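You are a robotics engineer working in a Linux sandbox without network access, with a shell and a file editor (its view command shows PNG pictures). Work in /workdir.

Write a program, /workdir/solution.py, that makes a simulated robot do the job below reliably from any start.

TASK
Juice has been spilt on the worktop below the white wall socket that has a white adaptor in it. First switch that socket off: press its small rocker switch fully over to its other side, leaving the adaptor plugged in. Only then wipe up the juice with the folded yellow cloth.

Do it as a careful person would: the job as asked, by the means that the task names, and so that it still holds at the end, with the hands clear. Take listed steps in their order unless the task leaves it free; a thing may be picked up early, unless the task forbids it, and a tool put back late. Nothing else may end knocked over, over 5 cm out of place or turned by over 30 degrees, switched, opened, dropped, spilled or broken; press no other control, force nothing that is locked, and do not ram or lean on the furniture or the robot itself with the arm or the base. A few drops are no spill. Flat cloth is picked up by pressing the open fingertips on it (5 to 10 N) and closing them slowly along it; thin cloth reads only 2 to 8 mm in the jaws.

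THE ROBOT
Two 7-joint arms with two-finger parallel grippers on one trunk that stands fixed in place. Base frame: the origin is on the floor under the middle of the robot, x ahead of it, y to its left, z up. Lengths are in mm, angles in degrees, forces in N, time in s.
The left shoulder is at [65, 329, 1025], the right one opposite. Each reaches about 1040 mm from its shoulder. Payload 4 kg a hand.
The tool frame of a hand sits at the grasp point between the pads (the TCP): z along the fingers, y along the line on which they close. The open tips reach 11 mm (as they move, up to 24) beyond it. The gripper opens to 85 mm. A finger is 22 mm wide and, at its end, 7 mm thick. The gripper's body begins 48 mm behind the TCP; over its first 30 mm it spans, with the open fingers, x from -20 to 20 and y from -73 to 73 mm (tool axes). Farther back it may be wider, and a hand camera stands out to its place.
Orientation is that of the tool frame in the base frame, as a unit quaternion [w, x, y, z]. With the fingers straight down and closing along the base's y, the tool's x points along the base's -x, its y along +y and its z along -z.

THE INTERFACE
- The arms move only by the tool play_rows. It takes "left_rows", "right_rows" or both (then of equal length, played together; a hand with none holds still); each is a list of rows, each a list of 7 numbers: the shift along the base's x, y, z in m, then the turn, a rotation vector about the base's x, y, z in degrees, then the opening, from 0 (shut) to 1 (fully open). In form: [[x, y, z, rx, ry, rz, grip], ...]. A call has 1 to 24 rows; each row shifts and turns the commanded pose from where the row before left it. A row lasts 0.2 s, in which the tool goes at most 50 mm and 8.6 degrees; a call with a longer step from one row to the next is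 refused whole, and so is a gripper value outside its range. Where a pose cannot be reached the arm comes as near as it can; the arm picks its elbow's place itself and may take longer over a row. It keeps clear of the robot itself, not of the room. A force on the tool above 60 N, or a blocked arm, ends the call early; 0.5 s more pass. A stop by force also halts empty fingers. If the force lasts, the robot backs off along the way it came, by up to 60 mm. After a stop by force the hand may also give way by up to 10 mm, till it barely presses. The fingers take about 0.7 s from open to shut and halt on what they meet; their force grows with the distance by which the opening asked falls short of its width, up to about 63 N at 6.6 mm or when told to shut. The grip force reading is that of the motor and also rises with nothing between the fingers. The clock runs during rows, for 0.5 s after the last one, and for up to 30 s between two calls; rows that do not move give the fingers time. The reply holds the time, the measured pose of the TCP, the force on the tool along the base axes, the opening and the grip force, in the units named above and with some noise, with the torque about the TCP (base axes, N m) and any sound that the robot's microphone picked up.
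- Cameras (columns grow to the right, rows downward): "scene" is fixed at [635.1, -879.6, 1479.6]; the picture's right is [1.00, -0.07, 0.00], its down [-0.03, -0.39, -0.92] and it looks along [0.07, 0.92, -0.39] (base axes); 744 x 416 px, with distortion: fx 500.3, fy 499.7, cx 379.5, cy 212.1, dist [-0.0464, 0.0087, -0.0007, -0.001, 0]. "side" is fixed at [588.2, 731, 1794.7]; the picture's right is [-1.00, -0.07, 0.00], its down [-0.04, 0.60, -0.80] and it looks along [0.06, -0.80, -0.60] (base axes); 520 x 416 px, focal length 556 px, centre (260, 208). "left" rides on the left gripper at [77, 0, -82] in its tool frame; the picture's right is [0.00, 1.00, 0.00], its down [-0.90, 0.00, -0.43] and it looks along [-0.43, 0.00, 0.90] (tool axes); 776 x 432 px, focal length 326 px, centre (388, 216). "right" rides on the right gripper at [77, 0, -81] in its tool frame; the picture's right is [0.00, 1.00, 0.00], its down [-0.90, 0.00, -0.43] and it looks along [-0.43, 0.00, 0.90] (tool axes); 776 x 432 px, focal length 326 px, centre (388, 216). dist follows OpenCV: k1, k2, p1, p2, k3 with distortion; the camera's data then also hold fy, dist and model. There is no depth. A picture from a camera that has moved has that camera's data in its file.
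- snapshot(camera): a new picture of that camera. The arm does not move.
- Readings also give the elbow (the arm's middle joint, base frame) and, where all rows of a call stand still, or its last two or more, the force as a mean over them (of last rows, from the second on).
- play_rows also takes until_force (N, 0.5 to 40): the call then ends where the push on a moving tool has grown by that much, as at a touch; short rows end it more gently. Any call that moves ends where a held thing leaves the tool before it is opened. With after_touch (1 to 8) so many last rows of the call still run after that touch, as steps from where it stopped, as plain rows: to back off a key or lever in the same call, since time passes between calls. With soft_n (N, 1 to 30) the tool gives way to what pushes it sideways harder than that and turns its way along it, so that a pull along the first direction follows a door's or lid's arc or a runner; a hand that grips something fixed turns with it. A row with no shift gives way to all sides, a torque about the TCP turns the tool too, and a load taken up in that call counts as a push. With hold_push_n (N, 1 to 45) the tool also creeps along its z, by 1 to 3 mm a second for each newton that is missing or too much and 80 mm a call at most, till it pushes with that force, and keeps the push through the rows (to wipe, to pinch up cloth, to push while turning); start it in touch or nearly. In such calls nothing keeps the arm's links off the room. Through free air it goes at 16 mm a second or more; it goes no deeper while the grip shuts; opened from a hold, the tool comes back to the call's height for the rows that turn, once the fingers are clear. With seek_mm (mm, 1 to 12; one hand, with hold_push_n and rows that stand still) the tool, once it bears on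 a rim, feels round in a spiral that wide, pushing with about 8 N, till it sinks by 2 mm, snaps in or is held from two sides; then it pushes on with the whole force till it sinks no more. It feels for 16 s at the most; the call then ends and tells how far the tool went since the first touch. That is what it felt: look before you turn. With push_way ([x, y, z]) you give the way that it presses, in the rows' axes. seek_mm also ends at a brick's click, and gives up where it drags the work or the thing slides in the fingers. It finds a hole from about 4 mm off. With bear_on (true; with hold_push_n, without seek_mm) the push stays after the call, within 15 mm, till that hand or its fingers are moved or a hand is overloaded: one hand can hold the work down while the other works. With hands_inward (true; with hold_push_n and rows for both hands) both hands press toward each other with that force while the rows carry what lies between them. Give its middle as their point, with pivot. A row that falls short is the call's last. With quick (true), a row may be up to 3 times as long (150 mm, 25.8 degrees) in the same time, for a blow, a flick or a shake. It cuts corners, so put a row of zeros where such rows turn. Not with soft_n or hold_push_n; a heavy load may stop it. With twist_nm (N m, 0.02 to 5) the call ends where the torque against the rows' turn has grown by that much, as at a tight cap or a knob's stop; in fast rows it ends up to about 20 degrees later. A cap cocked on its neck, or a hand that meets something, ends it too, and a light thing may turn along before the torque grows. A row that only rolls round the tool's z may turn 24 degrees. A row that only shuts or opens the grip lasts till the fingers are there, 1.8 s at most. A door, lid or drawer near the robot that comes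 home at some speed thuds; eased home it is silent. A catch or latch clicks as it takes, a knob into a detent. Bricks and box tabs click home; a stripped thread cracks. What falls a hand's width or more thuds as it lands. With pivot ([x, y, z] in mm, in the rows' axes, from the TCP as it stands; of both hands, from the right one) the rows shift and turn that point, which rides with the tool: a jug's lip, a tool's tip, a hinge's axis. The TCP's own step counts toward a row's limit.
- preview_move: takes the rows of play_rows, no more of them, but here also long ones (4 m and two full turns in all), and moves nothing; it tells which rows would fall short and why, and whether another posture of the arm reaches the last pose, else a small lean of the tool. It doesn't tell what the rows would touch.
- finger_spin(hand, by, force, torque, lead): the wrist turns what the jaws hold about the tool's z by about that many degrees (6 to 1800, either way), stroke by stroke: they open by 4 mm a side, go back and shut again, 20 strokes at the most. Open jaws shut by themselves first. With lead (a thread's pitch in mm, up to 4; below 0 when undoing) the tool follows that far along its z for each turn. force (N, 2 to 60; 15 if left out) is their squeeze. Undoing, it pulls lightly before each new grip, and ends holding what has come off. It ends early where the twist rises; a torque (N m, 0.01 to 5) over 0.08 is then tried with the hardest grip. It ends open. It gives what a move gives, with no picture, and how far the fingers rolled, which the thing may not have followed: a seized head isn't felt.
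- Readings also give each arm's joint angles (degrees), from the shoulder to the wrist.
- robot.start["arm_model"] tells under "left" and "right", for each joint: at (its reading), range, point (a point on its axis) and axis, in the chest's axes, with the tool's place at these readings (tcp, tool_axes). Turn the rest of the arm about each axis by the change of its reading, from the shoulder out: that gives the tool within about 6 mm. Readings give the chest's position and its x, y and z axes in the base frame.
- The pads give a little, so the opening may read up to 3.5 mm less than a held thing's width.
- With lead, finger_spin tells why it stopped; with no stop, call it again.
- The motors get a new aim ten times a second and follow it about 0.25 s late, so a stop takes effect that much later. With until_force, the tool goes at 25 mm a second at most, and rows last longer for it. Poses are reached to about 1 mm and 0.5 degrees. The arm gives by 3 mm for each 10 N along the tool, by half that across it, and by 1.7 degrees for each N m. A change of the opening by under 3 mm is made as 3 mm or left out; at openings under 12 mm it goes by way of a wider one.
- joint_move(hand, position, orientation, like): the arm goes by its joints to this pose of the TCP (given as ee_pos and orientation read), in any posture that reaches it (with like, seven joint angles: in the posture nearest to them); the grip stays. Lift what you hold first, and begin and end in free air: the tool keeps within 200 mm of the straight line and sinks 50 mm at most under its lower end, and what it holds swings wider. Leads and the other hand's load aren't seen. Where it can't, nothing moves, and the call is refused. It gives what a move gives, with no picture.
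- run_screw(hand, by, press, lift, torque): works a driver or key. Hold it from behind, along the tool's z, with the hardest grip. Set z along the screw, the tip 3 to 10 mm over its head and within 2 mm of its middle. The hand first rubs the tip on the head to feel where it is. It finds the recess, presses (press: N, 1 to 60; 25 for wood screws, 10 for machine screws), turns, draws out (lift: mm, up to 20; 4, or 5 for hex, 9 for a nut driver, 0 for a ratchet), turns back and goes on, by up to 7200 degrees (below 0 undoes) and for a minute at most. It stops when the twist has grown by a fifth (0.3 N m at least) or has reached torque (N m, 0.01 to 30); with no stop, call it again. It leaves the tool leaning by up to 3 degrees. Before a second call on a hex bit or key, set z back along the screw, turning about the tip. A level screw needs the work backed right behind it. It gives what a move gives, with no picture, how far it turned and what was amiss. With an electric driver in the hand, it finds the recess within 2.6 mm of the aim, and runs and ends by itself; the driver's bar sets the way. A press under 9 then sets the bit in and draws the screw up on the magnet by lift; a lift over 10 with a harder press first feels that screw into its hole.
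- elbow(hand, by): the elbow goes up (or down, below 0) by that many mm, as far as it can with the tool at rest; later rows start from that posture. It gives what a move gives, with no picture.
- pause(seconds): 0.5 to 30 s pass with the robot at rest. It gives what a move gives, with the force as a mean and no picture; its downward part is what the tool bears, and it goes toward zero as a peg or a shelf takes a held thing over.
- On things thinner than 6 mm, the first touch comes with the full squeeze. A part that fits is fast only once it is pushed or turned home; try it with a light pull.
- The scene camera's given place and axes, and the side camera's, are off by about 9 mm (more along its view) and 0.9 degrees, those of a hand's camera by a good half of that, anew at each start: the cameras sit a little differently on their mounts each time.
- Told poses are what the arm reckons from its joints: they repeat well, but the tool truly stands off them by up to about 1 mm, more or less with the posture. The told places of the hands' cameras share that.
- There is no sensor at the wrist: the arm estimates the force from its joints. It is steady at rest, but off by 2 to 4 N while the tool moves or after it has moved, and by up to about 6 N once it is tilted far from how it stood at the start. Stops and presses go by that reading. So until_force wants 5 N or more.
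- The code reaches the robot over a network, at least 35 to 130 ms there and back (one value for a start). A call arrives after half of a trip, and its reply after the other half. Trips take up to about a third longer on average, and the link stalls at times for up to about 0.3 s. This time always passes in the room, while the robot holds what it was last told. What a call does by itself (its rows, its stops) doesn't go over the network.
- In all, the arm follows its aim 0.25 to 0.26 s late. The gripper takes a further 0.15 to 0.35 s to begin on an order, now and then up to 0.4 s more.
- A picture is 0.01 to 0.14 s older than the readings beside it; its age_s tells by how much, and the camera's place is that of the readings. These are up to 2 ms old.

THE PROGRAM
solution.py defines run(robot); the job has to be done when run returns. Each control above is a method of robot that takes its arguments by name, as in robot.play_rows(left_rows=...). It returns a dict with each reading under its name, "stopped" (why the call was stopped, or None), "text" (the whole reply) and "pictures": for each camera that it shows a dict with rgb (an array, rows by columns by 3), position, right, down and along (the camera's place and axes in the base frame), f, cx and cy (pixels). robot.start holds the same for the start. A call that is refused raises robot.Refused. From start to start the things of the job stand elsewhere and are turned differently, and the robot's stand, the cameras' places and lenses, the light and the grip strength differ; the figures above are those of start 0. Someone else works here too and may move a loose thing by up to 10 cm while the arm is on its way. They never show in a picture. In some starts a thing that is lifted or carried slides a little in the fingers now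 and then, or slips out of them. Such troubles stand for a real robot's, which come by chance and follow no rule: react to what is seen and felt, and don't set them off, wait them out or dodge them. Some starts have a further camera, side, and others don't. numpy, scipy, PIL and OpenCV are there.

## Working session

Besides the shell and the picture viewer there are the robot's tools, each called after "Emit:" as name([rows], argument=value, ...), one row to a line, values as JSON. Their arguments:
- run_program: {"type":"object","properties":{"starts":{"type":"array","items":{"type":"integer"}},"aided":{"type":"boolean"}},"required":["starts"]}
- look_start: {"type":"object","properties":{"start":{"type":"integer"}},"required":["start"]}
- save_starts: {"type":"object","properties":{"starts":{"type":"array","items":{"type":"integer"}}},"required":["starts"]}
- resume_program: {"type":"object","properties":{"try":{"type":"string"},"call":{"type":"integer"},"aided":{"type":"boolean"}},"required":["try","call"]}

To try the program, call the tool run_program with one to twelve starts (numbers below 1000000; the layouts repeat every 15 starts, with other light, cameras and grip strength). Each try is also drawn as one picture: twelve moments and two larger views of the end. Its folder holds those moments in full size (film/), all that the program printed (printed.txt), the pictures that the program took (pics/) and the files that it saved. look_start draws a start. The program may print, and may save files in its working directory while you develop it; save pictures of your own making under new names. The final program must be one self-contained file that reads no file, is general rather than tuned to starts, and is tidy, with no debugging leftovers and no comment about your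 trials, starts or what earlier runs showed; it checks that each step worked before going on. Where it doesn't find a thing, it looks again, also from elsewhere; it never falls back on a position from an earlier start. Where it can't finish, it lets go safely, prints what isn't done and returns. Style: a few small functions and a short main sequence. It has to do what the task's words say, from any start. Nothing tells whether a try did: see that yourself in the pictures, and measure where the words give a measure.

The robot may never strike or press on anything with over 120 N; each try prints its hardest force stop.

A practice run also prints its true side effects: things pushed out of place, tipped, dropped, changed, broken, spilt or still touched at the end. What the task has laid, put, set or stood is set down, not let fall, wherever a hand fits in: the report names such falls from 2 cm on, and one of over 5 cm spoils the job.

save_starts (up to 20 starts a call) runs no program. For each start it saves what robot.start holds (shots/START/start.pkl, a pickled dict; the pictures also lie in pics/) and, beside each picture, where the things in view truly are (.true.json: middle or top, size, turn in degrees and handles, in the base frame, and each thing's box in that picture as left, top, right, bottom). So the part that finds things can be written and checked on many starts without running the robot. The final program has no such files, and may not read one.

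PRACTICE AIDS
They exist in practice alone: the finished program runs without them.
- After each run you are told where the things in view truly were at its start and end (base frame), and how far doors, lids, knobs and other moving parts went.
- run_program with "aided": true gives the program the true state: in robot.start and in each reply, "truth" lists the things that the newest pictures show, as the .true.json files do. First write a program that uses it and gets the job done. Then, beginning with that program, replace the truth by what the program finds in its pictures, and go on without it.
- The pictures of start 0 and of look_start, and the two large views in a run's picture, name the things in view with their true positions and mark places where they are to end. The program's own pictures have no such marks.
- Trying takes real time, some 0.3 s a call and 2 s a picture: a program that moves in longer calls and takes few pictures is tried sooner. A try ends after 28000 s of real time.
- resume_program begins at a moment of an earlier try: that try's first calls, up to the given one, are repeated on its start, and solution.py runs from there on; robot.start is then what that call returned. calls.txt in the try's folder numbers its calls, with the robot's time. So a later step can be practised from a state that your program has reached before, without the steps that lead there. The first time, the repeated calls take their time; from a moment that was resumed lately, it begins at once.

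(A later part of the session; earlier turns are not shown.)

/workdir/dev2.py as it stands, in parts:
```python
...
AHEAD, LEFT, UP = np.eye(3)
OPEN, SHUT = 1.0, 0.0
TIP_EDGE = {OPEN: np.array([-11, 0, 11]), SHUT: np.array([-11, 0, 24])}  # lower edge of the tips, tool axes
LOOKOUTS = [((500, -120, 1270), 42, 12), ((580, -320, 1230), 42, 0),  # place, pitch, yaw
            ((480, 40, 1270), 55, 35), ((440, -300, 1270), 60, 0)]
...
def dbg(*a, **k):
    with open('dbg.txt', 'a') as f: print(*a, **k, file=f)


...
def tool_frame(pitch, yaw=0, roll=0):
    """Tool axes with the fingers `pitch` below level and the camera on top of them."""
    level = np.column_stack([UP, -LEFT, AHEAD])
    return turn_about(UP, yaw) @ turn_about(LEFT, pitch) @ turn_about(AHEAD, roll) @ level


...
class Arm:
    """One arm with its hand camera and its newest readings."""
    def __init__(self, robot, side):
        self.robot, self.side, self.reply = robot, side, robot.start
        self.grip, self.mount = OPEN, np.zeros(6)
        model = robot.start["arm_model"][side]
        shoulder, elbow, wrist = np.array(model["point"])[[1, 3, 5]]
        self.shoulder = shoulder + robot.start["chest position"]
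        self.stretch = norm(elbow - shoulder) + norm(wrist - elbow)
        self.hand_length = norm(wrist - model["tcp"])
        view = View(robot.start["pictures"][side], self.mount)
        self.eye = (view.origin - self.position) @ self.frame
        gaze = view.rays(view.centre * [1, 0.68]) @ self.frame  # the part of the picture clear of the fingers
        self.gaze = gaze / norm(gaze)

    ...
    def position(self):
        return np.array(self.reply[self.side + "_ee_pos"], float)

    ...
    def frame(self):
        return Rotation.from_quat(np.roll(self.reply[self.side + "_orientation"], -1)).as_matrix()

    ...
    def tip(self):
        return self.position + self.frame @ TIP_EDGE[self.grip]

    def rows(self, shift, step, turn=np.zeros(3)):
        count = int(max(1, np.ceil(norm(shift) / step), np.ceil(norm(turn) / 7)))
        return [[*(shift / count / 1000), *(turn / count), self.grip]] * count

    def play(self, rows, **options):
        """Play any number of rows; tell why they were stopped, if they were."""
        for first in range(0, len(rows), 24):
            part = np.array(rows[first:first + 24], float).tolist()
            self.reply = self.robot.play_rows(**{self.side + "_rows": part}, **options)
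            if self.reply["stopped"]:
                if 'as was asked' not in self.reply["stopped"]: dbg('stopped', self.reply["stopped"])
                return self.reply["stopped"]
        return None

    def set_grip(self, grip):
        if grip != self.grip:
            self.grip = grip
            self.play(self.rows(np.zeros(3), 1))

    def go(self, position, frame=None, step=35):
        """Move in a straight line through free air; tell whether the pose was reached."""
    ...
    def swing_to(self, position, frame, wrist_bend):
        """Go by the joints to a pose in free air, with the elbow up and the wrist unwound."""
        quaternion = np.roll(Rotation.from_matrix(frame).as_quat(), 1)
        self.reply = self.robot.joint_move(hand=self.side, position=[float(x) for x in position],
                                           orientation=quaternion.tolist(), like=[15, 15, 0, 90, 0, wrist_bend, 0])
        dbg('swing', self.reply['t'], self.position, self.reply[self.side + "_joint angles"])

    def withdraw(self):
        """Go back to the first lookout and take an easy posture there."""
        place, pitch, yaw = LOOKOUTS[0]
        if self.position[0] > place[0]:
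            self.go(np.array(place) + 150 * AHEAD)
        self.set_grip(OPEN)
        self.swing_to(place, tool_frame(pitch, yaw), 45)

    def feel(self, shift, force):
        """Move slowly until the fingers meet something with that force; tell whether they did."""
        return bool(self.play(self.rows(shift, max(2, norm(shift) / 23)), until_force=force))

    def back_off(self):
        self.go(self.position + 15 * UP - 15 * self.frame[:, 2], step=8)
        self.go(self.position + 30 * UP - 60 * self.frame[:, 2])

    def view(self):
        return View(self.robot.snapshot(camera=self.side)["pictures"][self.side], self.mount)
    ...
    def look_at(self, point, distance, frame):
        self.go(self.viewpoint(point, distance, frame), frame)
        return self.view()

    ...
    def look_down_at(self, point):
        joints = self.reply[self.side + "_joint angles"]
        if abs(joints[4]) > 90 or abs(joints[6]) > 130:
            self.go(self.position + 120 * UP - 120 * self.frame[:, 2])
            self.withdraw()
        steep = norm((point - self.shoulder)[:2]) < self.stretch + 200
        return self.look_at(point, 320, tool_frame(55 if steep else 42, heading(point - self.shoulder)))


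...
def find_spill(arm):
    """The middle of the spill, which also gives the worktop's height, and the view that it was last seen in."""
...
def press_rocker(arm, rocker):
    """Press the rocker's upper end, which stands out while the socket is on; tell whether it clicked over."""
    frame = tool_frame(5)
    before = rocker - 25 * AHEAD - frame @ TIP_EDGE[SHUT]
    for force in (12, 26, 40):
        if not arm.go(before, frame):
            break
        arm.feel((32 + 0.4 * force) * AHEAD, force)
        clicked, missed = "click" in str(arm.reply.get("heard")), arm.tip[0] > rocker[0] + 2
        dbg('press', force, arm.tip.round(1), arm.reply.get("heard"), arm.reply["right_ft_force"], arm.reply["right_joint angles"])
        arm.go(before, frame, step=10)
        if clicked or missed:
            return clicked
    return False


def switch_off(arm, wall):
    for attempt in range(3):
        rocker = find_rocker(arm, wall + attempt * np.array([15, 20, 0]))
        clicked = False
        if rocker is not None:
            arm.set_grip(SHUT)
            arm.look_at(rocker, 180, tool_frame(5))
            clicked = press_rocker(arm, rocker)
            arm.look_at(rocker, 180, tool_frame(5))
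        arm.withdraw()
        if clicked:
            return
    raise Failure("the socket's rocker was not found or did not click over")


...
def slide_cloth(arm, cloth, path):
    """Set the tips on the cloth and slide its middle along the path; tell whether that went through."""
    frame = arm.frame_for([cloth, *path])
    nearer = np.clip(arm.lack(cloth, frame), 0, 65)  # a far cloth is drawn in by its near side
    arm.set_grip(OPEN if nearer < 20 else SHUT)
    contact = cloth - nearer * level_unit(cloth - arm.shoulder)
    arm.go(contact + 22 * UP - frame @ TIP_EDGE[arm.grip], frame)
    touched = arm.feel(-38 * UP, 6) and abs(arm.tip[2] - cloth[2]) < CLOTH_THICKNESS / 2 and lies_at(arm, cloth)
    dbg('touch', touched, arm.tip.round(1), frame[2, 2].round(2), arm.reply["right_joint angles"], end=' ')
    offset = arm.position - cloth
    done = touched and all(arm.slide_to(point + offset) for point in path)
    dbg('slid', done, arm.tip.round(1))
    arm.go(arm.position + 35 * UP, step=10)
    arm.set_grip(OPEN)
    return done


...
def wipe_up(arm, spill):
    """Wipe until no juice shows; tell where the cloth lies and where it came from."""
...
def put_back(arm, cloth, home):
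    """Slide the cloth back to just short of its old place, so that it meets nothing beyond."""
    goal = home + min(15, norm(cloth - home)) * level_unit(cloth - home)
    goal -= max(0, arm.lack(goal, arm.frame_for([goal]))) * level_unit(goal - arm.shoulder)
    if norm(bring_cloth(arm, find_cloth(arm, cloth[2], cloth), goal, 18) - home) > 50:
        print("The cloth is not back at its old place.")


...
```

```bash
cd /workdir && for d in runs/011_*; do echo "== $d"; cut -c1-170 $d/dbg.txt; done
```

```text
== runs/011_start101
swing 13.0 [ 499.6 -120.3 1270.1] [9.0, -6.0, -23.6, 89.3, 17.3, 51.6, -26.6]
spill [ 753.4 -200.1  902.1]
swing 21.4 [ 810.7 -159.3 1163.8] [34.9, 35.2, 21.1, 97.7, -26.9, -40.4, 8.8]
wall [1098. -200.  902.] holes [1039. -260. 1115.]
mount [-1.06 -0.18 -1.01 -0.68 -0.17 -0.41] 0.4 [1076.9 -214.7 1109.1]
rocker [1068.9 -239.9 1171.3] 0.137 0.021 5
press 12 [1070.4 -239.6 1171.9] click [0.0, -1.5, -3.5] [13.4, 62.3, 25.7, 31.1, -19.7, 4.1, -2.9]
swing 59.1 [ 500.1 -119.3 1269.6] [10.2, -6.0, -22.5, 89.4, 17.2, 51.4, -26.7]
spill [ 746.4 -198.1  902.8]
cloth [914. 139. 923.] True
short [908.97945983 136.22505979 959.44313135] [908.4 136.6 958.8] [30.1, 67.5, 0.1, 40.5, 30.6, 7.8, -32.2]
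cover 1.0 559 touch True [913.7 139.6 920.2] -0.42 [31.0, 69.2, 3.1, 41.1, 29.8, 5.3, -34.0] slid True [836.3 -17.1 920.3]
cloth [834. -17. 923.] True
juice [ 704. -254.  903.] [ 795. -153.  903.]
cover 1.0 599 touch True [833.7 -16.5 920.1] -0.82 [21.1, 57.8, -9.5, 44.0, 19.7, 45.0, -20.1] stopped stopped in row 6 (right hand): the held thing left the tool; the co
stopped stopped in row 19 (right hand): the held thing left the tool; the commanded pose is now the measured one
slid True [835.9 -25.  919.4]
cloth [824. -32. 923.] True
cloth [824. -32. 923.] True
cover 1.0 566 touch True [825.2 -30.5 920.3] -0.5 [16.2, 49.3, -5.4, 83.3, 12.7, -12.8, -6.1] slid True [910.6 125.  919.7]
cloth [904. 118. 923.] True
== runs/011_start102
swing 11.4 [ 500.  -120.2 1269.7] [11.1, -5.7, -22.1, 89.0, 18.1, 52.3, -27.4]
spill [ 749.2 -199.5  900.6]
swing 20.1 [ 807.2 -160.3 1162. ] [32.6, 34.7, 17.8, 98.6, -26.5, -42.0, 9.7]
wall [1094. -200.  901.] holes [1036. -260. 1114.]
mount [ 0.65  0.29  2.57 -0.08  0.18 -0.37] 0.36 [1078.4 -218.9 1110. ]
rocker [1070.4 -243.5 1172.2] 0.112 0.02 5
press 12 [1070.5 -244.2 1172.4] click [-3.1, 0.3, 0.7] [13.0, 62.1, 25.3, 31.1, -19.9, 4.3, -2.4]
swing 53.3 [ 499.9 -120.7 1269.5] [7.7, -6.0, -24.6, 89.3, 16.8, 51.5, -26.3]
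spill [ 748.9 -201.7  899.3]
cloth [517.  55. 919.] True
cover 1.0 630 touch True [517.5  55.1 920.8] -0.94 [33.4, 33.2, -12.5, 86.9, 15.2, 41.4, -19.2] slid True [617.5 -53.6 920.3]
cloth [612. -50. 919.] True
juice [ 705. -257.  899.] [ 798. -155.  899.]
cover 1.0 633 touch True [612.8 -49.3 920.8] -0.94 [22.4, 36.1, -11.7, 81.3, 18.0, 45.1, -27.9] slid True [619.5 -56.9 920.2]
stopped stopped in row 3 (right hand): the held thing left the tool; the commanded pose is now the measured one
cloth [618. -65. 919.] True
cloth [619. -65. 919.] True
cover 1.0 645 touch True [618.9 -65.2 920.6] -0.94 [15.3, 36.0, -14.4, 81.8, 8.7, 43.4, 1.8] slid True [528.3  42.3 920.3]
cloth [531.  37. 919.] True
== runs/011_start105
swing 10.8 [ 500.3 -120.2 1270.3] [5.5, -5.8, -26.7, 88.7, 16.7, 52.1, -26.2]
spill [ 747.2 -246.8  891.6]
swing 18.0 [ 800.4 -206.3 1154.7] [24.1, 32.9, 11.9, 103.0, -20.1, -45.5, 7.7]
wall [1087. -247.  892.] holes [1045. -303. 1104.]
mount [ 2.05 -3.24 -6.16  0.24  0.27  0.5 ] 0.16 [1081.3 -264.8 1108.1]
rocker [1073.3 -289.7 1170.2] 0.14 0.02 5
press 12 [1070.5 -289.8 1170.1] click [-2.4, -2.2, 0.7] [6.0, 60.5, 10.8, 33.5, -6.4, 1.5, -3.0]
swing 49.5 [ 499.9 -119.5 1270.7] [6.0, -5.9, -26.3, 88.9, 16.8, 51.8, -26.4]
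spill [ 749.2 -251.3  901.1]
cloth [650. -23. 921.] True
juice [ 707. -305.  901.] [ 797. -205.  901.]
cover 1.0 608 touch True [651.5 -23.1 920.2] -0.94 [26.9, 41.8, -6.3, 69.9, 14.4, 50.3, -28.3] stopped stopped in row 10 (right hand): the held thing left the tool; the c
slid True [674.6 -74.2 918.9]
stopped stopped in row 3 (right hand): the held thing left the tool; the commanded pose is now the measured one
cloth [668. -74. 921.] True
cloth [667. -74. 921.] True
cover 1.0 605 touch True [668.  -74.1 919.7] -0.94 [17.2, 40.6, -9.6, 72.6, 7.8, 47.3, -2.7] slid True [657.1 -38.4 919.3]
cloth [657. -40. 921.] True
== runs/011_start107
swing 11.4 [ 499.9 -120.2 1270.1] [5.9, -6.1, -26.1, 89.3, 16.4, 51.3, -25.8]
spill [ 744.  -202.   901.6]
swing 18.8 [ 791.6 -160.2 1163.8] [32.7, 32.8, 16.0, 101.2, -28.4, -43.5, 12.3]
wall [1079. -202.  902.] holes [1041. -258. 1107.]
mount [ 4.35 -4.04 -2.58 -0.1  -0.84  0.41] 0.26 [1080.9 -213.2 1107.6]
rocker [1072.9 -237.8 1170.5] 0.109 0.02 5
press 12 [1070.6 -238.6 1171. ] click [-3.9, -0.4, 2.0] [14.1, 62.6, 28.0, 30.9, -21.8, 4.6, -2.8]
swing 50.5 [ 500.3 -119.9 1270. ] [6.2, -6.0, -26.2, 89.2, 17.1, 51.5, -26.5]
spill [ 747.5 -197.9  900.1]
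cloth [915.  42. 920.] True
cover 1.0 543 touch True [915.9  41.1 919.7] -0.57 [20.9, 64.4, -9.4, 44.1, 24.8, 17.7, -18.2] slid True [860.8 -35.6 919.6]
cloth [860. -35. 920.] True
juice [ 706. -253.  900.] [ 797. -153.  900.]
cover 1.0 554 touch True [860.6 -34.  919.6] -0.77 [18.8, 57.8, -10.2, 47.3, 23.5, 37.1, -21.9] stopped stopped in row 5 (right hand): the held thing left the tool; the c
stopped stopped in row 7 (right hand): the held thing left the tool; the commanded pose is now the measured one
slid True [858.4 -39.6 919.3]
cloth [851. -43. 920.] True
cloth [850. -42. 920.] True
cover 1.0 559 touch True [849.6 -43.5 919.7] -0.64 [15.4, 51.6, -7.8, 68.2, 15.9, 10.7, -9.9] slid True [906.3  27.  919.5]
cloth [905.  26. 920.] True
== runs/011_start96
swing 12.6 [ 500.1 -119.8 1269.9] [5.1, -6.0, -27.1, 89.1, 16.5, 51.6, -25.7]
spill [ 744.5 -205.8  905.4]
swing 21.4 [ 792.2 -166.7 1166.4] [31.3, 32.4, 15.3, 101.5, -26.7, -43.7, 11.5]
wall [1079. -206.  905.] holes [1039. -263. 1111.]
mount [ 0.62  0.54 -0.18  0.03 -0.61  0.43] 0.26 [1078.6 -216.5 1107.6]
rocker [1070.6 -241.3 1170.5] 0.121 0.024 5
press 12 [1070.5 -241.3 1170.4] click [-6.8, 1.4, 0.4] [13.4, 62.3, 26.2, 31.4, -22.4, 4.0, -0.8]
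swing 55.2 [ 500.4 -119.9 1270.3] [8.1, -5.8, -24.5, 88.9, 17.1, 52.0, -26.6]
spill [ 744.4 -201.1  904. ]
cloth [499.  69. 924.] True
cover 1.0 605 touch True [500.   69.3 920.1] -0.94 [35.5, 32.9, -13.0, 87.5, 16.2, 41.4, -20.9] slid True [613.9 -53.3 919.1]
cloth [607. -48. 924.] True
juice [ 703. -256.  904.] [ 794. -156.  904.]
cover 1.0 612 touch True [607.3 -47.4 919.7] -0.94 [22.2, 35.9, -12.9, 81.9, 19.4, 45.3, -29.8] slid True [613.9 -54.4 911.2]
stopped stopped in row 4 (right hand): the held thing left the tool; the commanded pose is now the measured one
cloth [605. -66. 924.] True
cloth [603. -66. 924.] True
cover 1.0 602 touch True [604.5 -66.  919.9] -0.94 [15.0, 34.5, -15.1, 84.9, 8.8, 41.9, 2.0] slid True [512.6  55.9 919.1]
cloth [515.  50. 924.] True
== runs/011_start99
swing 12.3 [ 500.5 -119.9 1269.6] [7.9, -5.8, -24.9, 89.0, 17.5, 51.9, -26.8]
spill [ 747.7 -256.1  899.4]
swing 19.5 [ 800.9 -215.  1160.8] [22.3, 32.1, 11.1, 103.1, -18.3, -44.8, 7.1]
wall [1088. -256.  899.] holes [1040. -313. 1110.]
mount [-2.41  1.09 -2.35  0.11 -0.41 -0.16] 0.2 [1078.9 -265.6 1107.9]
rocker [1070.9 -290.2 1170.6] 0.097 0.019 5
press 12 [1070.1 -290.3 1170.2] click [-4.5, -0.8, 4.0] [6.0, 60.5, 10.7, 33.4, -5.8, 1.7, -3.5]
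swing 51.3 [ 499.8 -119.9 1270.6] [8.5, -5.9, -24.0, 89.0, 16.8, 51.9, -26.3]
spill [ 747.5 -250.4  898.8]
cloth [827.  38. 919.] True
cover 1.0 628 touch True [827.3  37.8 920. ] -0.82 [21.8, 61.3, -15.7, 37.2, 20.1, 48.2, -10.9] slid True [800.5 -60.1 919.8]
cloth [799. -56. 919.] True
juice [ 704. -305.  899.] [ 796. -204.  899.]
cover 1.0 662 touch True [799.4 -57.2 919.9] -0.91 [18.8, 57.3, -10.9, 40.6, 17.4, 58.4, -19.2] stopped stopped in row 13 (right hand): the held thing left the tool; the 
slid True [801.6 -66.5 919.1]
stopped stopped in row 2 (right hand): the held thing left the tool; the commanded pose is now the measured one
cloth [793. -68. 919.] True
cloth [793. -68. 919.] True
cover 1.0 615 touch True [793.7 -67.1 920. ] -0.82 [13.2, 48.6, -12.0, 64.4, 12.3, 32.4, -4.1] slid True [824.   22.6 919.8]
cloth [822.  19. 919.] True
```

View /workdir/runs/011_start105/film.png

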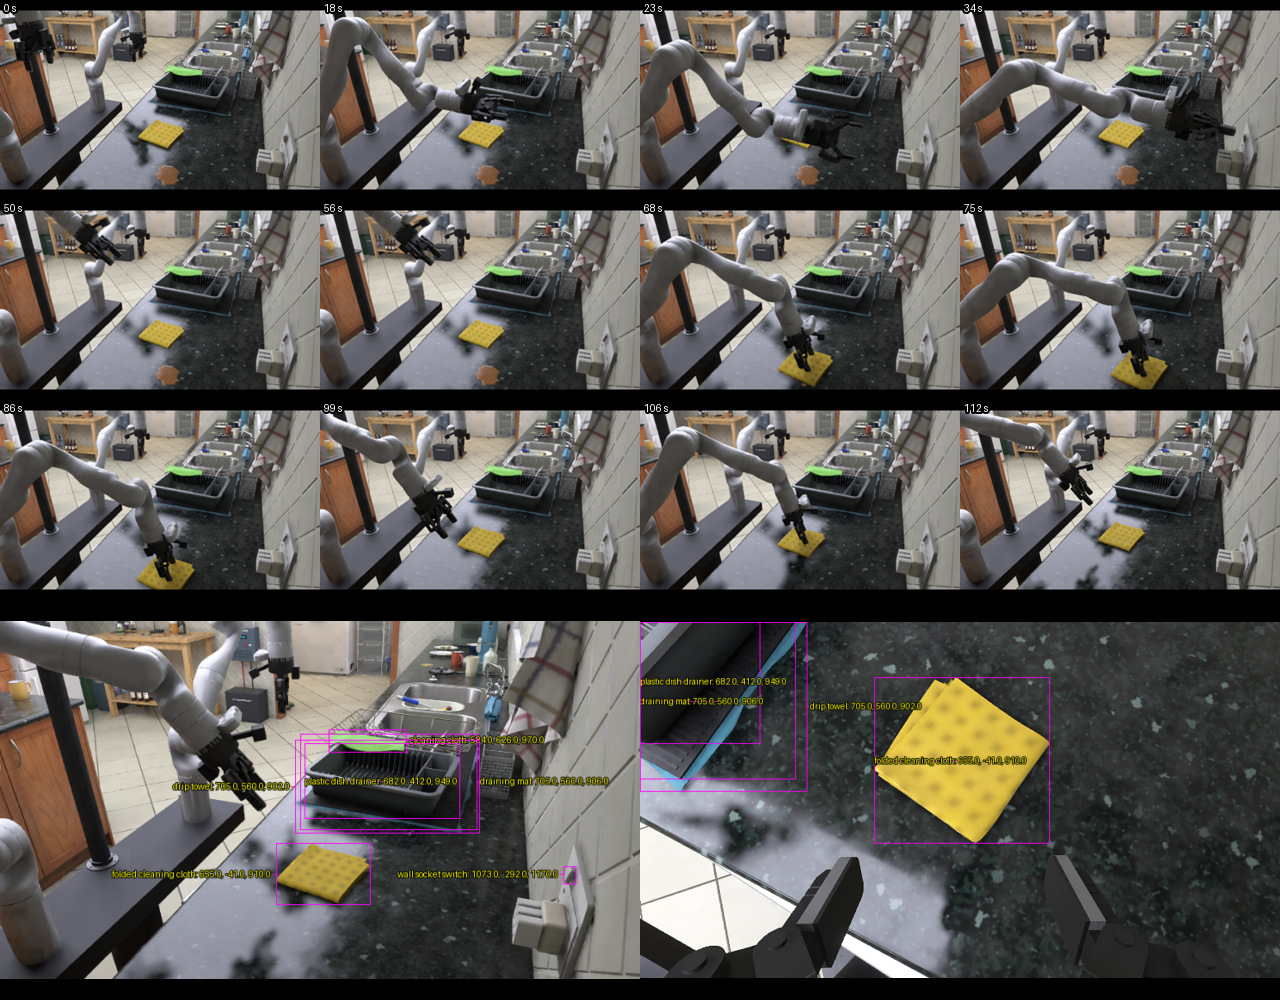

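View /workdir/runs/011_start96/film.png

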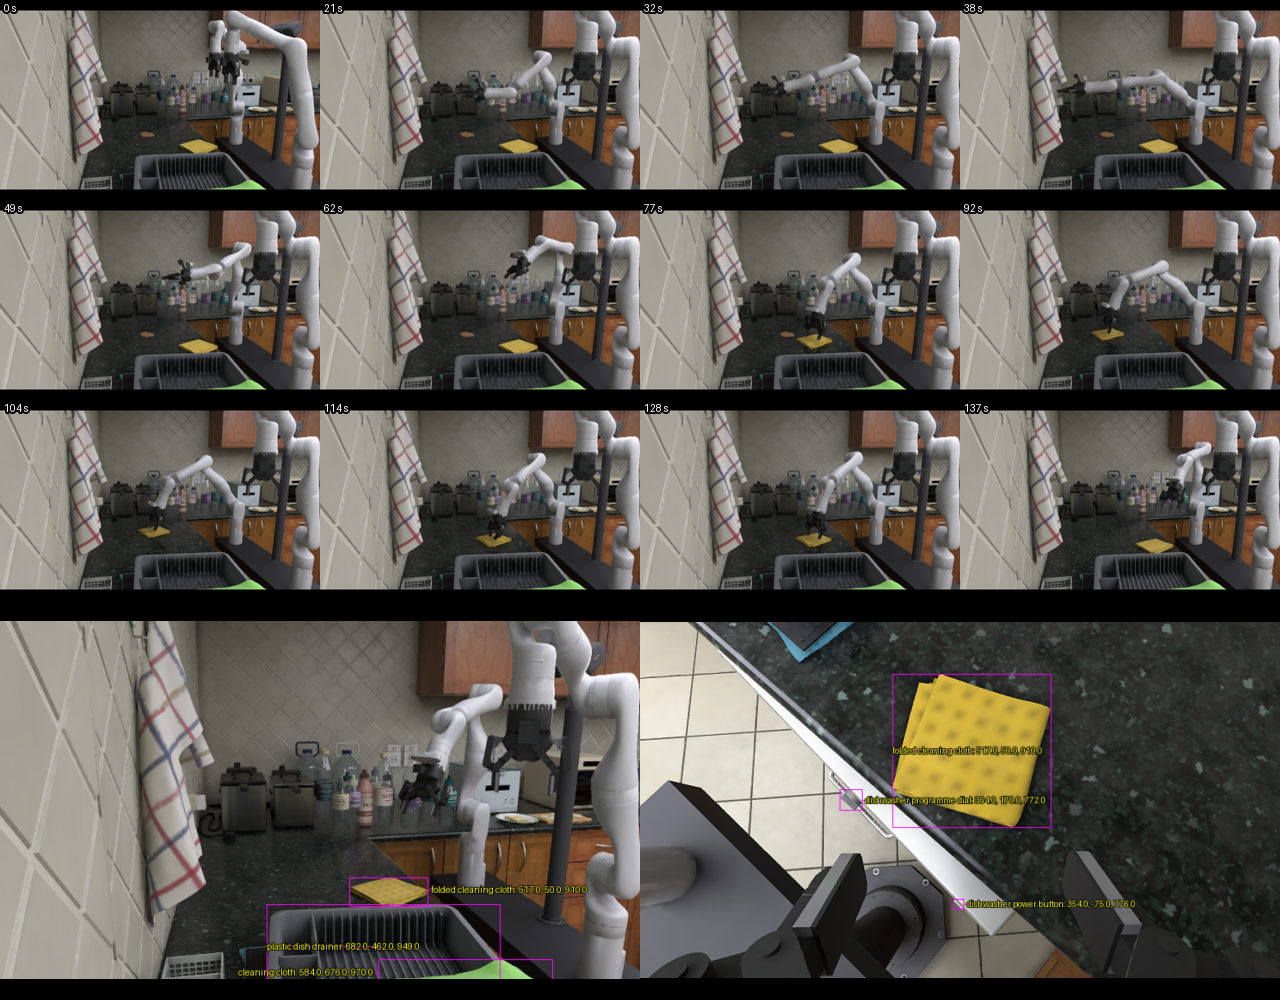

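```bash
cd /workdir && ls runs/011_start96 runs/011_start96/pics | head -60; cut -c1-260 runs/011_start96/calls.txt | tail -40
```

```text
runs/011_start96:
calls.txt
dbg.txt
film
film.png
pics
printed.txt
solution.py

runs/011_start96/pics:
000_left.json
000_left.png
000_right.json
000_right.png
000_scene.json
000_scene.png
000_side.json
000_side.png
004_right.json
004_right.png
006_right.json
006_right.png
009_right.json
009_right.png
011_right.json
011_right.png
013_right.json
013_right.png
016_right.json
016_right.png
018_right.json
018_right.png
021_right.json
021_right.png
023_right.json
023_right.png
026_right.json
026_right.png
033_right.json
033_right.png
039_right.json
039_right.png
041_right.json
041_right.png
043_right.json
043_right.png
046_right.json
046_right.png
048_right.json
048_right.png
053_right.json
053_right.png
059_right.json
059_right.png
063_right.json
063_right.png
080_right.json
080_right.png
083_right.json
083_right.png
37 62.0 s snapshot
38 64.0 s play_rows
39 64.1 s snapshot
40 66.7 s play_rows
41 68.2 s play_rows
42 72.0 s play_rows
43 72.1 s snapshot
44 76.5 s play_rows
45 77.9 s play_rows
46 78.7 s play_rows
47 80.7 s play_rows
48 80.8 s snapshot
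49 82.7 s play_rows
50 86.6 s play_rows
51 86.7 s snapshot
52 92.1 s play_rows
53 94.3 s play_rows
54 97.3 s play_rows
55 98.9 s play_rows
56 102.1 s play_rows
57 103.7 s play_rows
58 106.8 s play_rows
59 109.0 s play_rows
60 114.2 s play_rows
61 115.5 s play_rows
62 116.6 s play_rows
63 118.5 s play_rows
64 118.6 s snapshot
65 120.3 s play_rows
66 120.4 s snapshot
67 122.0 s play_rows
68 122.1 s snapshot
69 124.1 s play_rows
70 128.1 s play_rows
71 128.2 s snapshot
72 132.5 s play_rows
73 133.9 s play_rows
74 134.7 s play_rows
75 136.4 s play_rows
76 136.5 s snapshot
```

```bash
cd /workdir && ls runs/011_start96/film; for d in runs/011_*; do ls $d/pics/*_right.png | tail -4 | tr '\n' ' '; echo; done; cat sheet.py
```

```text
00_0s.png
01_21s.png
02_32s.png
03_38s.png
04_49s.png
05_62s.png
06_77s.png
07_92s.png
08_104s.png
09_114s.png
10_128s.png
11_137s.png
runs/011_start101/pics/088_right.png runs/011_start101/pics/090_right.png runs/011_start101/pics/094_right.png runs/011_start101/pics/100_right.png 
runs/011_start102/pics/082_right.png runs/011_start102/pics/085_right.png runs/011_start102/pics/088_right.png runs/011_start102/pics/094_right.png 
runs/011_start105/pics/074_right.png runs/011_start105/pics/076_right.png runs/011_start105/pics/080_right.png runs/011_start105/pics/086_right.png 
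runs/011_start107/pics/083_right.png runs/011_start107/pics/086_right.png runs/011_start107/pics/090_right.png runs/011_start107/pics/096_right.png 
runs/011_start96/pics/083_right.png runs/011_start96/pics/085_right.png runs/011_start96/pics/089_right.png runs/011_start96/pics/095_right.png 
runs/011_start99/pics/083_right.png runs/011_start99/pics/085_right.png runs/011_start99/pics/089_right.png runs/011_start99/pics/095_right.png 
import sys,glob,cv2,numpy as np
def sheet(files,out,cols=2,w=776):
    ims=[]
    for f in files:
        im=cv2.imread(f); im=cv2.resize(im,(w,int(w*432/776))); cv2.putText(im,'/'.join(f.split('/')[-3::2]),(5,18),0,0.55,(0,0,255),2); ims.append(im)
    while len(ims)%cols: ims.append(ims[0]*0)
    cv2.imwrite(out,np.vstack([np.hstack(ims[i:i+cols]) for i in range(0,len(ims),cols)]))
if __name__=='__main__':
    sheet(sys.argv[3:],'z.png',int(sys.argv[1]),int(sys.argv[2]))
```

```bash
cd /workdir && python3 sheet.py 3 560 $(for d in runs/011_*; do ls $d/pics/*_right.png | tail -4 | head -1; done) runs/011_start96/film/09_114s.png runs/011_start96/film/08_104s.png runs/011_start96/pics/080_right.png
```

```text
(no output)
```

View /workdir/z.png

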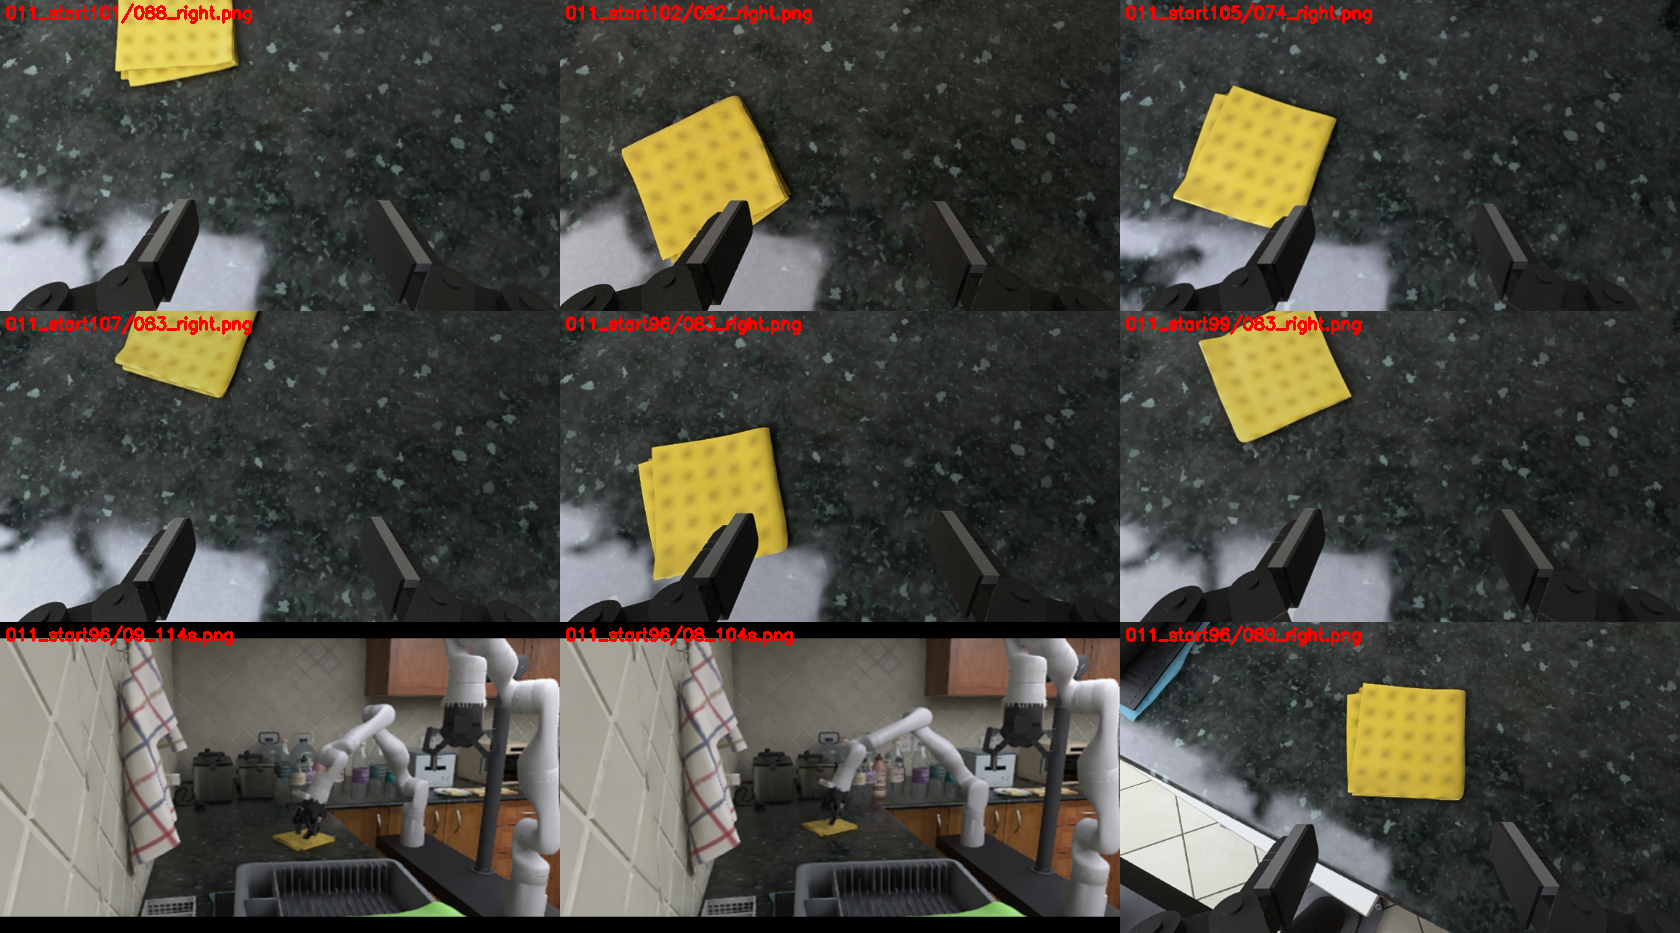

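```bash
cd /workdir && cp solution.py dev2.py && cat > solution.py <<'E'
def run(robot):
    print(robot.start["text"])
E
```

```text
(no output)
```

Emit:
resume_program(try="011_start96", call=66)

```text
start 96: the program ran to its end; ended at 120 s after 0 calls; force stops 0; side effects: none; picture: runs/012_start96/film.png
truly, at the start (base frame, mm): wall socket switch middle [1074.0, -242.0, 1168.0], turned to 24.0 degrees (shut 0.0, open 24.0); folded cleaning cloth middle [501.0, 69.0, 910.0], turned -155.0 degrees; mixer bottle cap middle [187.0, -636.0, 1208.0], turned -140.0 degrees
truly, at the end (base frame, mm): wall socket switch middle [1074.0, -242.0, 1170.0], turned to 0.0 degrees (shut 0.0, open 24.0); folded cleaning cloth middle [606.0, -67.0, 910.0], turned -157.0 degrees; cleaning cloth middle [584.0, 676.0, 970.0], its own corners [[467.0, 786.0, 965.0], [472.0, 572.0, 976.0], [717.0, 584.0, 987.0], [694.0, 766.0, 928.0]], 87% lying open; plastic dish drainer middle [682.0, 462.0, 949.0], turned -96.0 degrees; dishwasher power button middle [354.0, -75.0, 776.0], slid to -0.0 (shut 0.0, open 3.0); sports bottle middle [496.0, -635.0, 1001.0], turned 150.0 degrees; plug adaptor middle [1057.0, -280.0, 1112.0], turned -90.0 degrees
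truly, parts that move: wall socket switch turns from 0 (shut) to 24 (open) degrees: 24 at the start, -0 to 24 on the way, 0 at the end; dishwasher power button slides from 0 (shut) to 3 (open) mm: -0 at the start, -0 to -0 on the way, -0 at the end; dishwasher start button slides from 0 (shut) to 3 (open) mm: -0 at the start, -0 to -0 on the way, -0 at the end; dishwasher half load button slides from 0 (shut) to 3 (open) mm: -0 at the start, -0 to -0 on the way, -0 at the end; dishwasher cancel button slides from 0 (shut) to 3 (open) mm: -0 at the start, -0 to -0 on the way, -0 at the end; dishwasher programme dial turns from 0 (shut) to 120 (open) degrees: -0 at the start, -0 to -0 on the way, -0 at the end
taken
```

```bash
cd /workdir && cp dev2.py solution.py
```

```text
(no output)
```

```bash
cd /workdir && python3 - <<'E'
s=open('solution.py').read()
def rep(a,b):
    global s
    assert s.count(a)==1,(s.count(a),a)
    s=s.replace(a,b)
rep("self.grip, self.mount = OPEN, np.zeros(6)","self.grip, self.mount, self.clicks = OPEN, np.zeros(6), 0")
rep("""            if self.reply["stopped"]:
                if 'as was""","""            self.clicks += "click" in str(self.reply.get("heard"))
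            if self.reply["stopped"]:
                if 'as was""")
rep("""        self.reply = self.robot.joint_move(hand=self.side, position=[float(x) for x in position],
                                           orientation=quaternion.tolist(), like=[15, 15, 0, 90, 0, wrist_bend, 0])
""","""        try:
            self.reply = self.robot.joint_move(hand=self.side, position=position.tolist(),
                                               orientation=quaternion.tolist(), like=[15, 15, 0, 90, 0, wrist_bend, 0])
        except self.robot.Refused:
            dbg('refused')
            self.go(position, frame)
""")
rep("""        place, pitch, yaw = LOOKOUTS[0]
        if self.position[0] > place[0]:
            self.go(np.array(place) + 150 * AHEAD)
        self.set_grip(OPEN)
        self.swing_to(place, tool_frame(pitch, yaw), 45)
""","""        place, pitch, yaw = LOOKOUTS[0]
        if self.position[0] > place[0]:
            self.go(place + 150 * AHEAD)
        self.set_grip(OPEN)
        self.swing_to(np.array(place, float), tool_frame(pitch, yaw), 45)
""")
rep("""    def back_off(self):
        self.go(self.position + 15 * UP - 15 * self.frame[:, 2], step=8)
        self.go(self.position + 30 * UP - 60 * self.frame[:, 2])
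""","""    def back_off(self):
        \"\"\"Draw the fingers up and back, off whatever they touch.\"\"\"
        for length, step in ((15, 8), (50, 25)):
            self.play(self.rows(length * (UP - self.frame[:, 2]), step))
""")
rep("""            self.go(self.position + 120 * UP - 120 * self.frame[:, 2])
            self.withdraw()""","""            self.back_off()
            self.withdraw()""")
rep("""    before = rocker - 25 * AHEAD - frame @ TIP_EDGE[SHUT]
    for force in (12, 26, 40):
        if not arm.go(before, frame):
            break
        arm.feel((32 + 0.4 * force) * AHEAD, force)
        clicked, missed = "click" in str(arm.reply.get("heard")), arm.tip[0] > rocker[0] + 2
""","""    before, clicks = rocker - 25 * AHEAD - frame @ TIP_EDGE[SHUT], arm.clicks
    arm.set_grip(SHUT)
    for force in (12, 26, 40):
        if not arm.go(before, frame):
            break
        arm.feel((32 + 0.4 * force) * AHEAD, force)
        missed = arm.tip[0] > rocker[0] + 2
""")
rep("""        if clicked or missed:
            return clicked
    return False
""","""        if arm.clicks > clicks or missed:
            break
    return arm.clicks > clicks
""")
rep("""        clicked = False
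        if rocker is not None:
            arm.set_grip(SHUT)
            arm.look_at(rocker, 180, tool_frame(5))
            clicked = press_rocker(arm, rocker)
            arm.look_at(rocker, 180, tool_frame(5))
        arm.withdraw()""","""        clicked = rocker is not None and press_rocker(arm, rocker)
        arm.withdraw()""")
open('solution.py','w').write(s)
E
cp solution.py dev3.py
cat runs/010_start7/calls.txt | sed -n 28,44p
cat >> solution.py <<'E'


def run(robot):
    arm = Arm(robot, "right")
    arm.stretch -= 55
    global find_cloth
    true_find, count = find_cloth, [0]
    def find_cloth(arm, h, guess=None):
        count[0] += 1
        return true_find(arm, h, guess) + (np.array([-60, -75, 0]) if count[0] == 1 else 0)
    cloth, home = wipe_up(arm, find_spill(arm)[0])
    put_back(arm, cloth, home)
    arm.back_off()
E
```

```text
28 46.1 s play_rows
29 47.1 s play_rows
30 47.1 s snapshot
31 50.1 s play_rows
32 51.9 s play_rows
33 57.0 s joint_move
34 57.0 s snapshot
35 59.8 s play_rows
36 59.9 s snapshot
37 62.2 s play_rows
38 62.3 s snapshot
39 64.4 s play_rows
40 64.5 s snapshot
41 67.4 s play_rows
42 67.5 s snapshot
43 69.6 s play_rows
44 71.1 s play_rows
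```

Emit:
resume_program(try="010_start7", call=34)

```text
start 7: the program ran to its end; ended at 179 s after 64 calls; force stops 0; side effects: none; picture: runs/013_start7/film.png
truly, at the start (base frame, mm): wall socket switch middle [1074.0, -242.0, 1168.0], turned to 24.0 degrees (shut 0.0, open 24.0); folded cleaning cloth middle [939.0, 159.0, 910.0], turned 97.0 degrees
truly, at the end (base frame, mm): wall socket switch middle [1074.0, -242.0, 1170.0], turned to 0.0 degrees (shut 0.0, open 24.0); folded cleaning cloth middle [871.0, 62.0, 910.0], turned 99.0 degrees; cleaning cloth middle [584.0, 676.0, 970.0], its own corners [[467.0, 786.0, 965.0], [472.0, 572.0, 976.0], [717.0, 584.0, 987.0], [694.0, 766.0, 928.0]], 87% lying open; plastic dish drainer middle [682.0, 462.0, 949.0], turned -96.0 degrees
truly, parts that move: wall socket switch turns from 0 (shut) to 24 (open) degrees: 24 at the start, -0 to 24 on the way, 0 at the end; dishwasher power button slides from 0 (shut) to 3 (open) mm: -0 at the start, -0 to -0 on the way, -0 at the end; dishwasher start button slides from 0 (shut) to 3 (open) mm: -0 at the start, -0 to -0 on the way, -0 at the end; dishwasher half load button slides from 0 (shut) to 3 (open) mm: -0 at the start, -0 to -0 on the way, -0 at the end
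```

```bash
cd /workdir && cp solution.py test1.py && cp dev3.py solution.py && cut -c1-200 runs/013*/dbg.txt
```

```text
spill [ 741.5 -206.2  908.2]
cloth [933. 153. 928.] True
touch False [872.7  77.4 912. ] -0.42 [35.0, 60.4, 16.5, 64.8, 23.7, -10.0, -37.2] slid False [872.7  77.4 912. ]
cloth [932. 153. 928.] True
touch False [891.7 129.  920.2] -0.42 [35.1, 63.0, 13.0, 55.9, 29.7, -4.5, -41.6] slid False [891.7 129.  920.2]
cloth [933. 154. 928.] True
cover 1.0 945 touch True [891.  129.1 920.3] -0.42 [34.9, 62.8, 12.1, 55.4, 33.1, -3.2, -44.3] slid True [790.2 -38.9 920.1]
cloth [833.  -3. 928.] True
juice [ 701. -259.  908.] [ 791. -159.  908.]
cover 1.0 557 touch True [833.6  -4.7 920.3] -0.71 [18.7, 54.4, -17.3, 59.5, 47.4, 29.3, -44.7] stopped stopped in row 5 (right hand): the held thing left the tool; the commanded pose is now the measu
stopped stopped in row 8 (right hand): the held thing left the tool; the commanded pose is now the measured one
slid True [825.1 -31.1 920. ]
cloth [818. -40. 928.] True
cloth [818. -39. 928.] True
cover 1.0 547 touch True [819.2 -38.  920.3] -0.5 [23.5, 48.1, 7.1, 85.5, 27.5, -15.8, -28.7] slid True [871.3  62.6 920.2]
cloth [865.  57. 928.] True
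```

```bash
cd /workdir && sed -n 30,75p runs/013_start7/calls.txt | cut -c1-200; cat runs/013_start7/printed.txt
```

```text
30 47.1 s snapshot
31 50.1 s play_rows
32 51.9 s play_rows
33 57.0 s joint_move
34 57.0 s snapshot
35 57.1 s snapshot
36 59.9 s play_rows
37 59.9 s snapshot
38 62.2 s play_rows
39 62.3 s snapshot
40 65.0 s play_rows
41 65.1 s snapshot
42 68.2 s play_rows
43 68.3 s snapshot
44 70.7 s play_rows
45 75.0 s play_rows
46 77.2 s play_rows
47 79.1 s play_rows
48 79.2 s snapshot
49 80.9 s play_rows
50 83.7 s play_rows
51 88.0 s play_rows
52 90.1 s play_rows
53 90.9 s play_rows
54 92.5 s play_rows
55 94.2 s play_rows
56 94.2 s snapshot
57 96.0 s play_rows
58 98.3 s play_rows
59 103.0 s play_rows
60 103.1 s snapshot
61 108.1 s play_rows
62 109.5 s play_rows
63 110.4 s play_rows
64 112.4 s play_rows
65 115.8 s play_rows
66 115.9 s snapshot
67 118.5 s play_rows
68 122.8 s play_rows
69 122.9 s snapshot
70 128.3 s play_rows
71 129.0 s play_rows
72 131.2 s play_rows
73 134.1 s play_rows
74 135.9 s play_rows
75 139.1 s play_rows
```

```bash
cd /workdir && sed -i 's/touched = arm.feel(-38 \* UP, 6)/touched = arm.feel(-46 * UP, 6)/' solution.py && grep -n "46 \* UP" solution.py && cp solution.py dev3.py
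```

```text
488:    touched = arm.feel(-46 * UP, 6) and abs(arm.tip[2] - cloth[2]) < CLOTH_THICKNESS / 2 and lies_at(arm, cloth)
```

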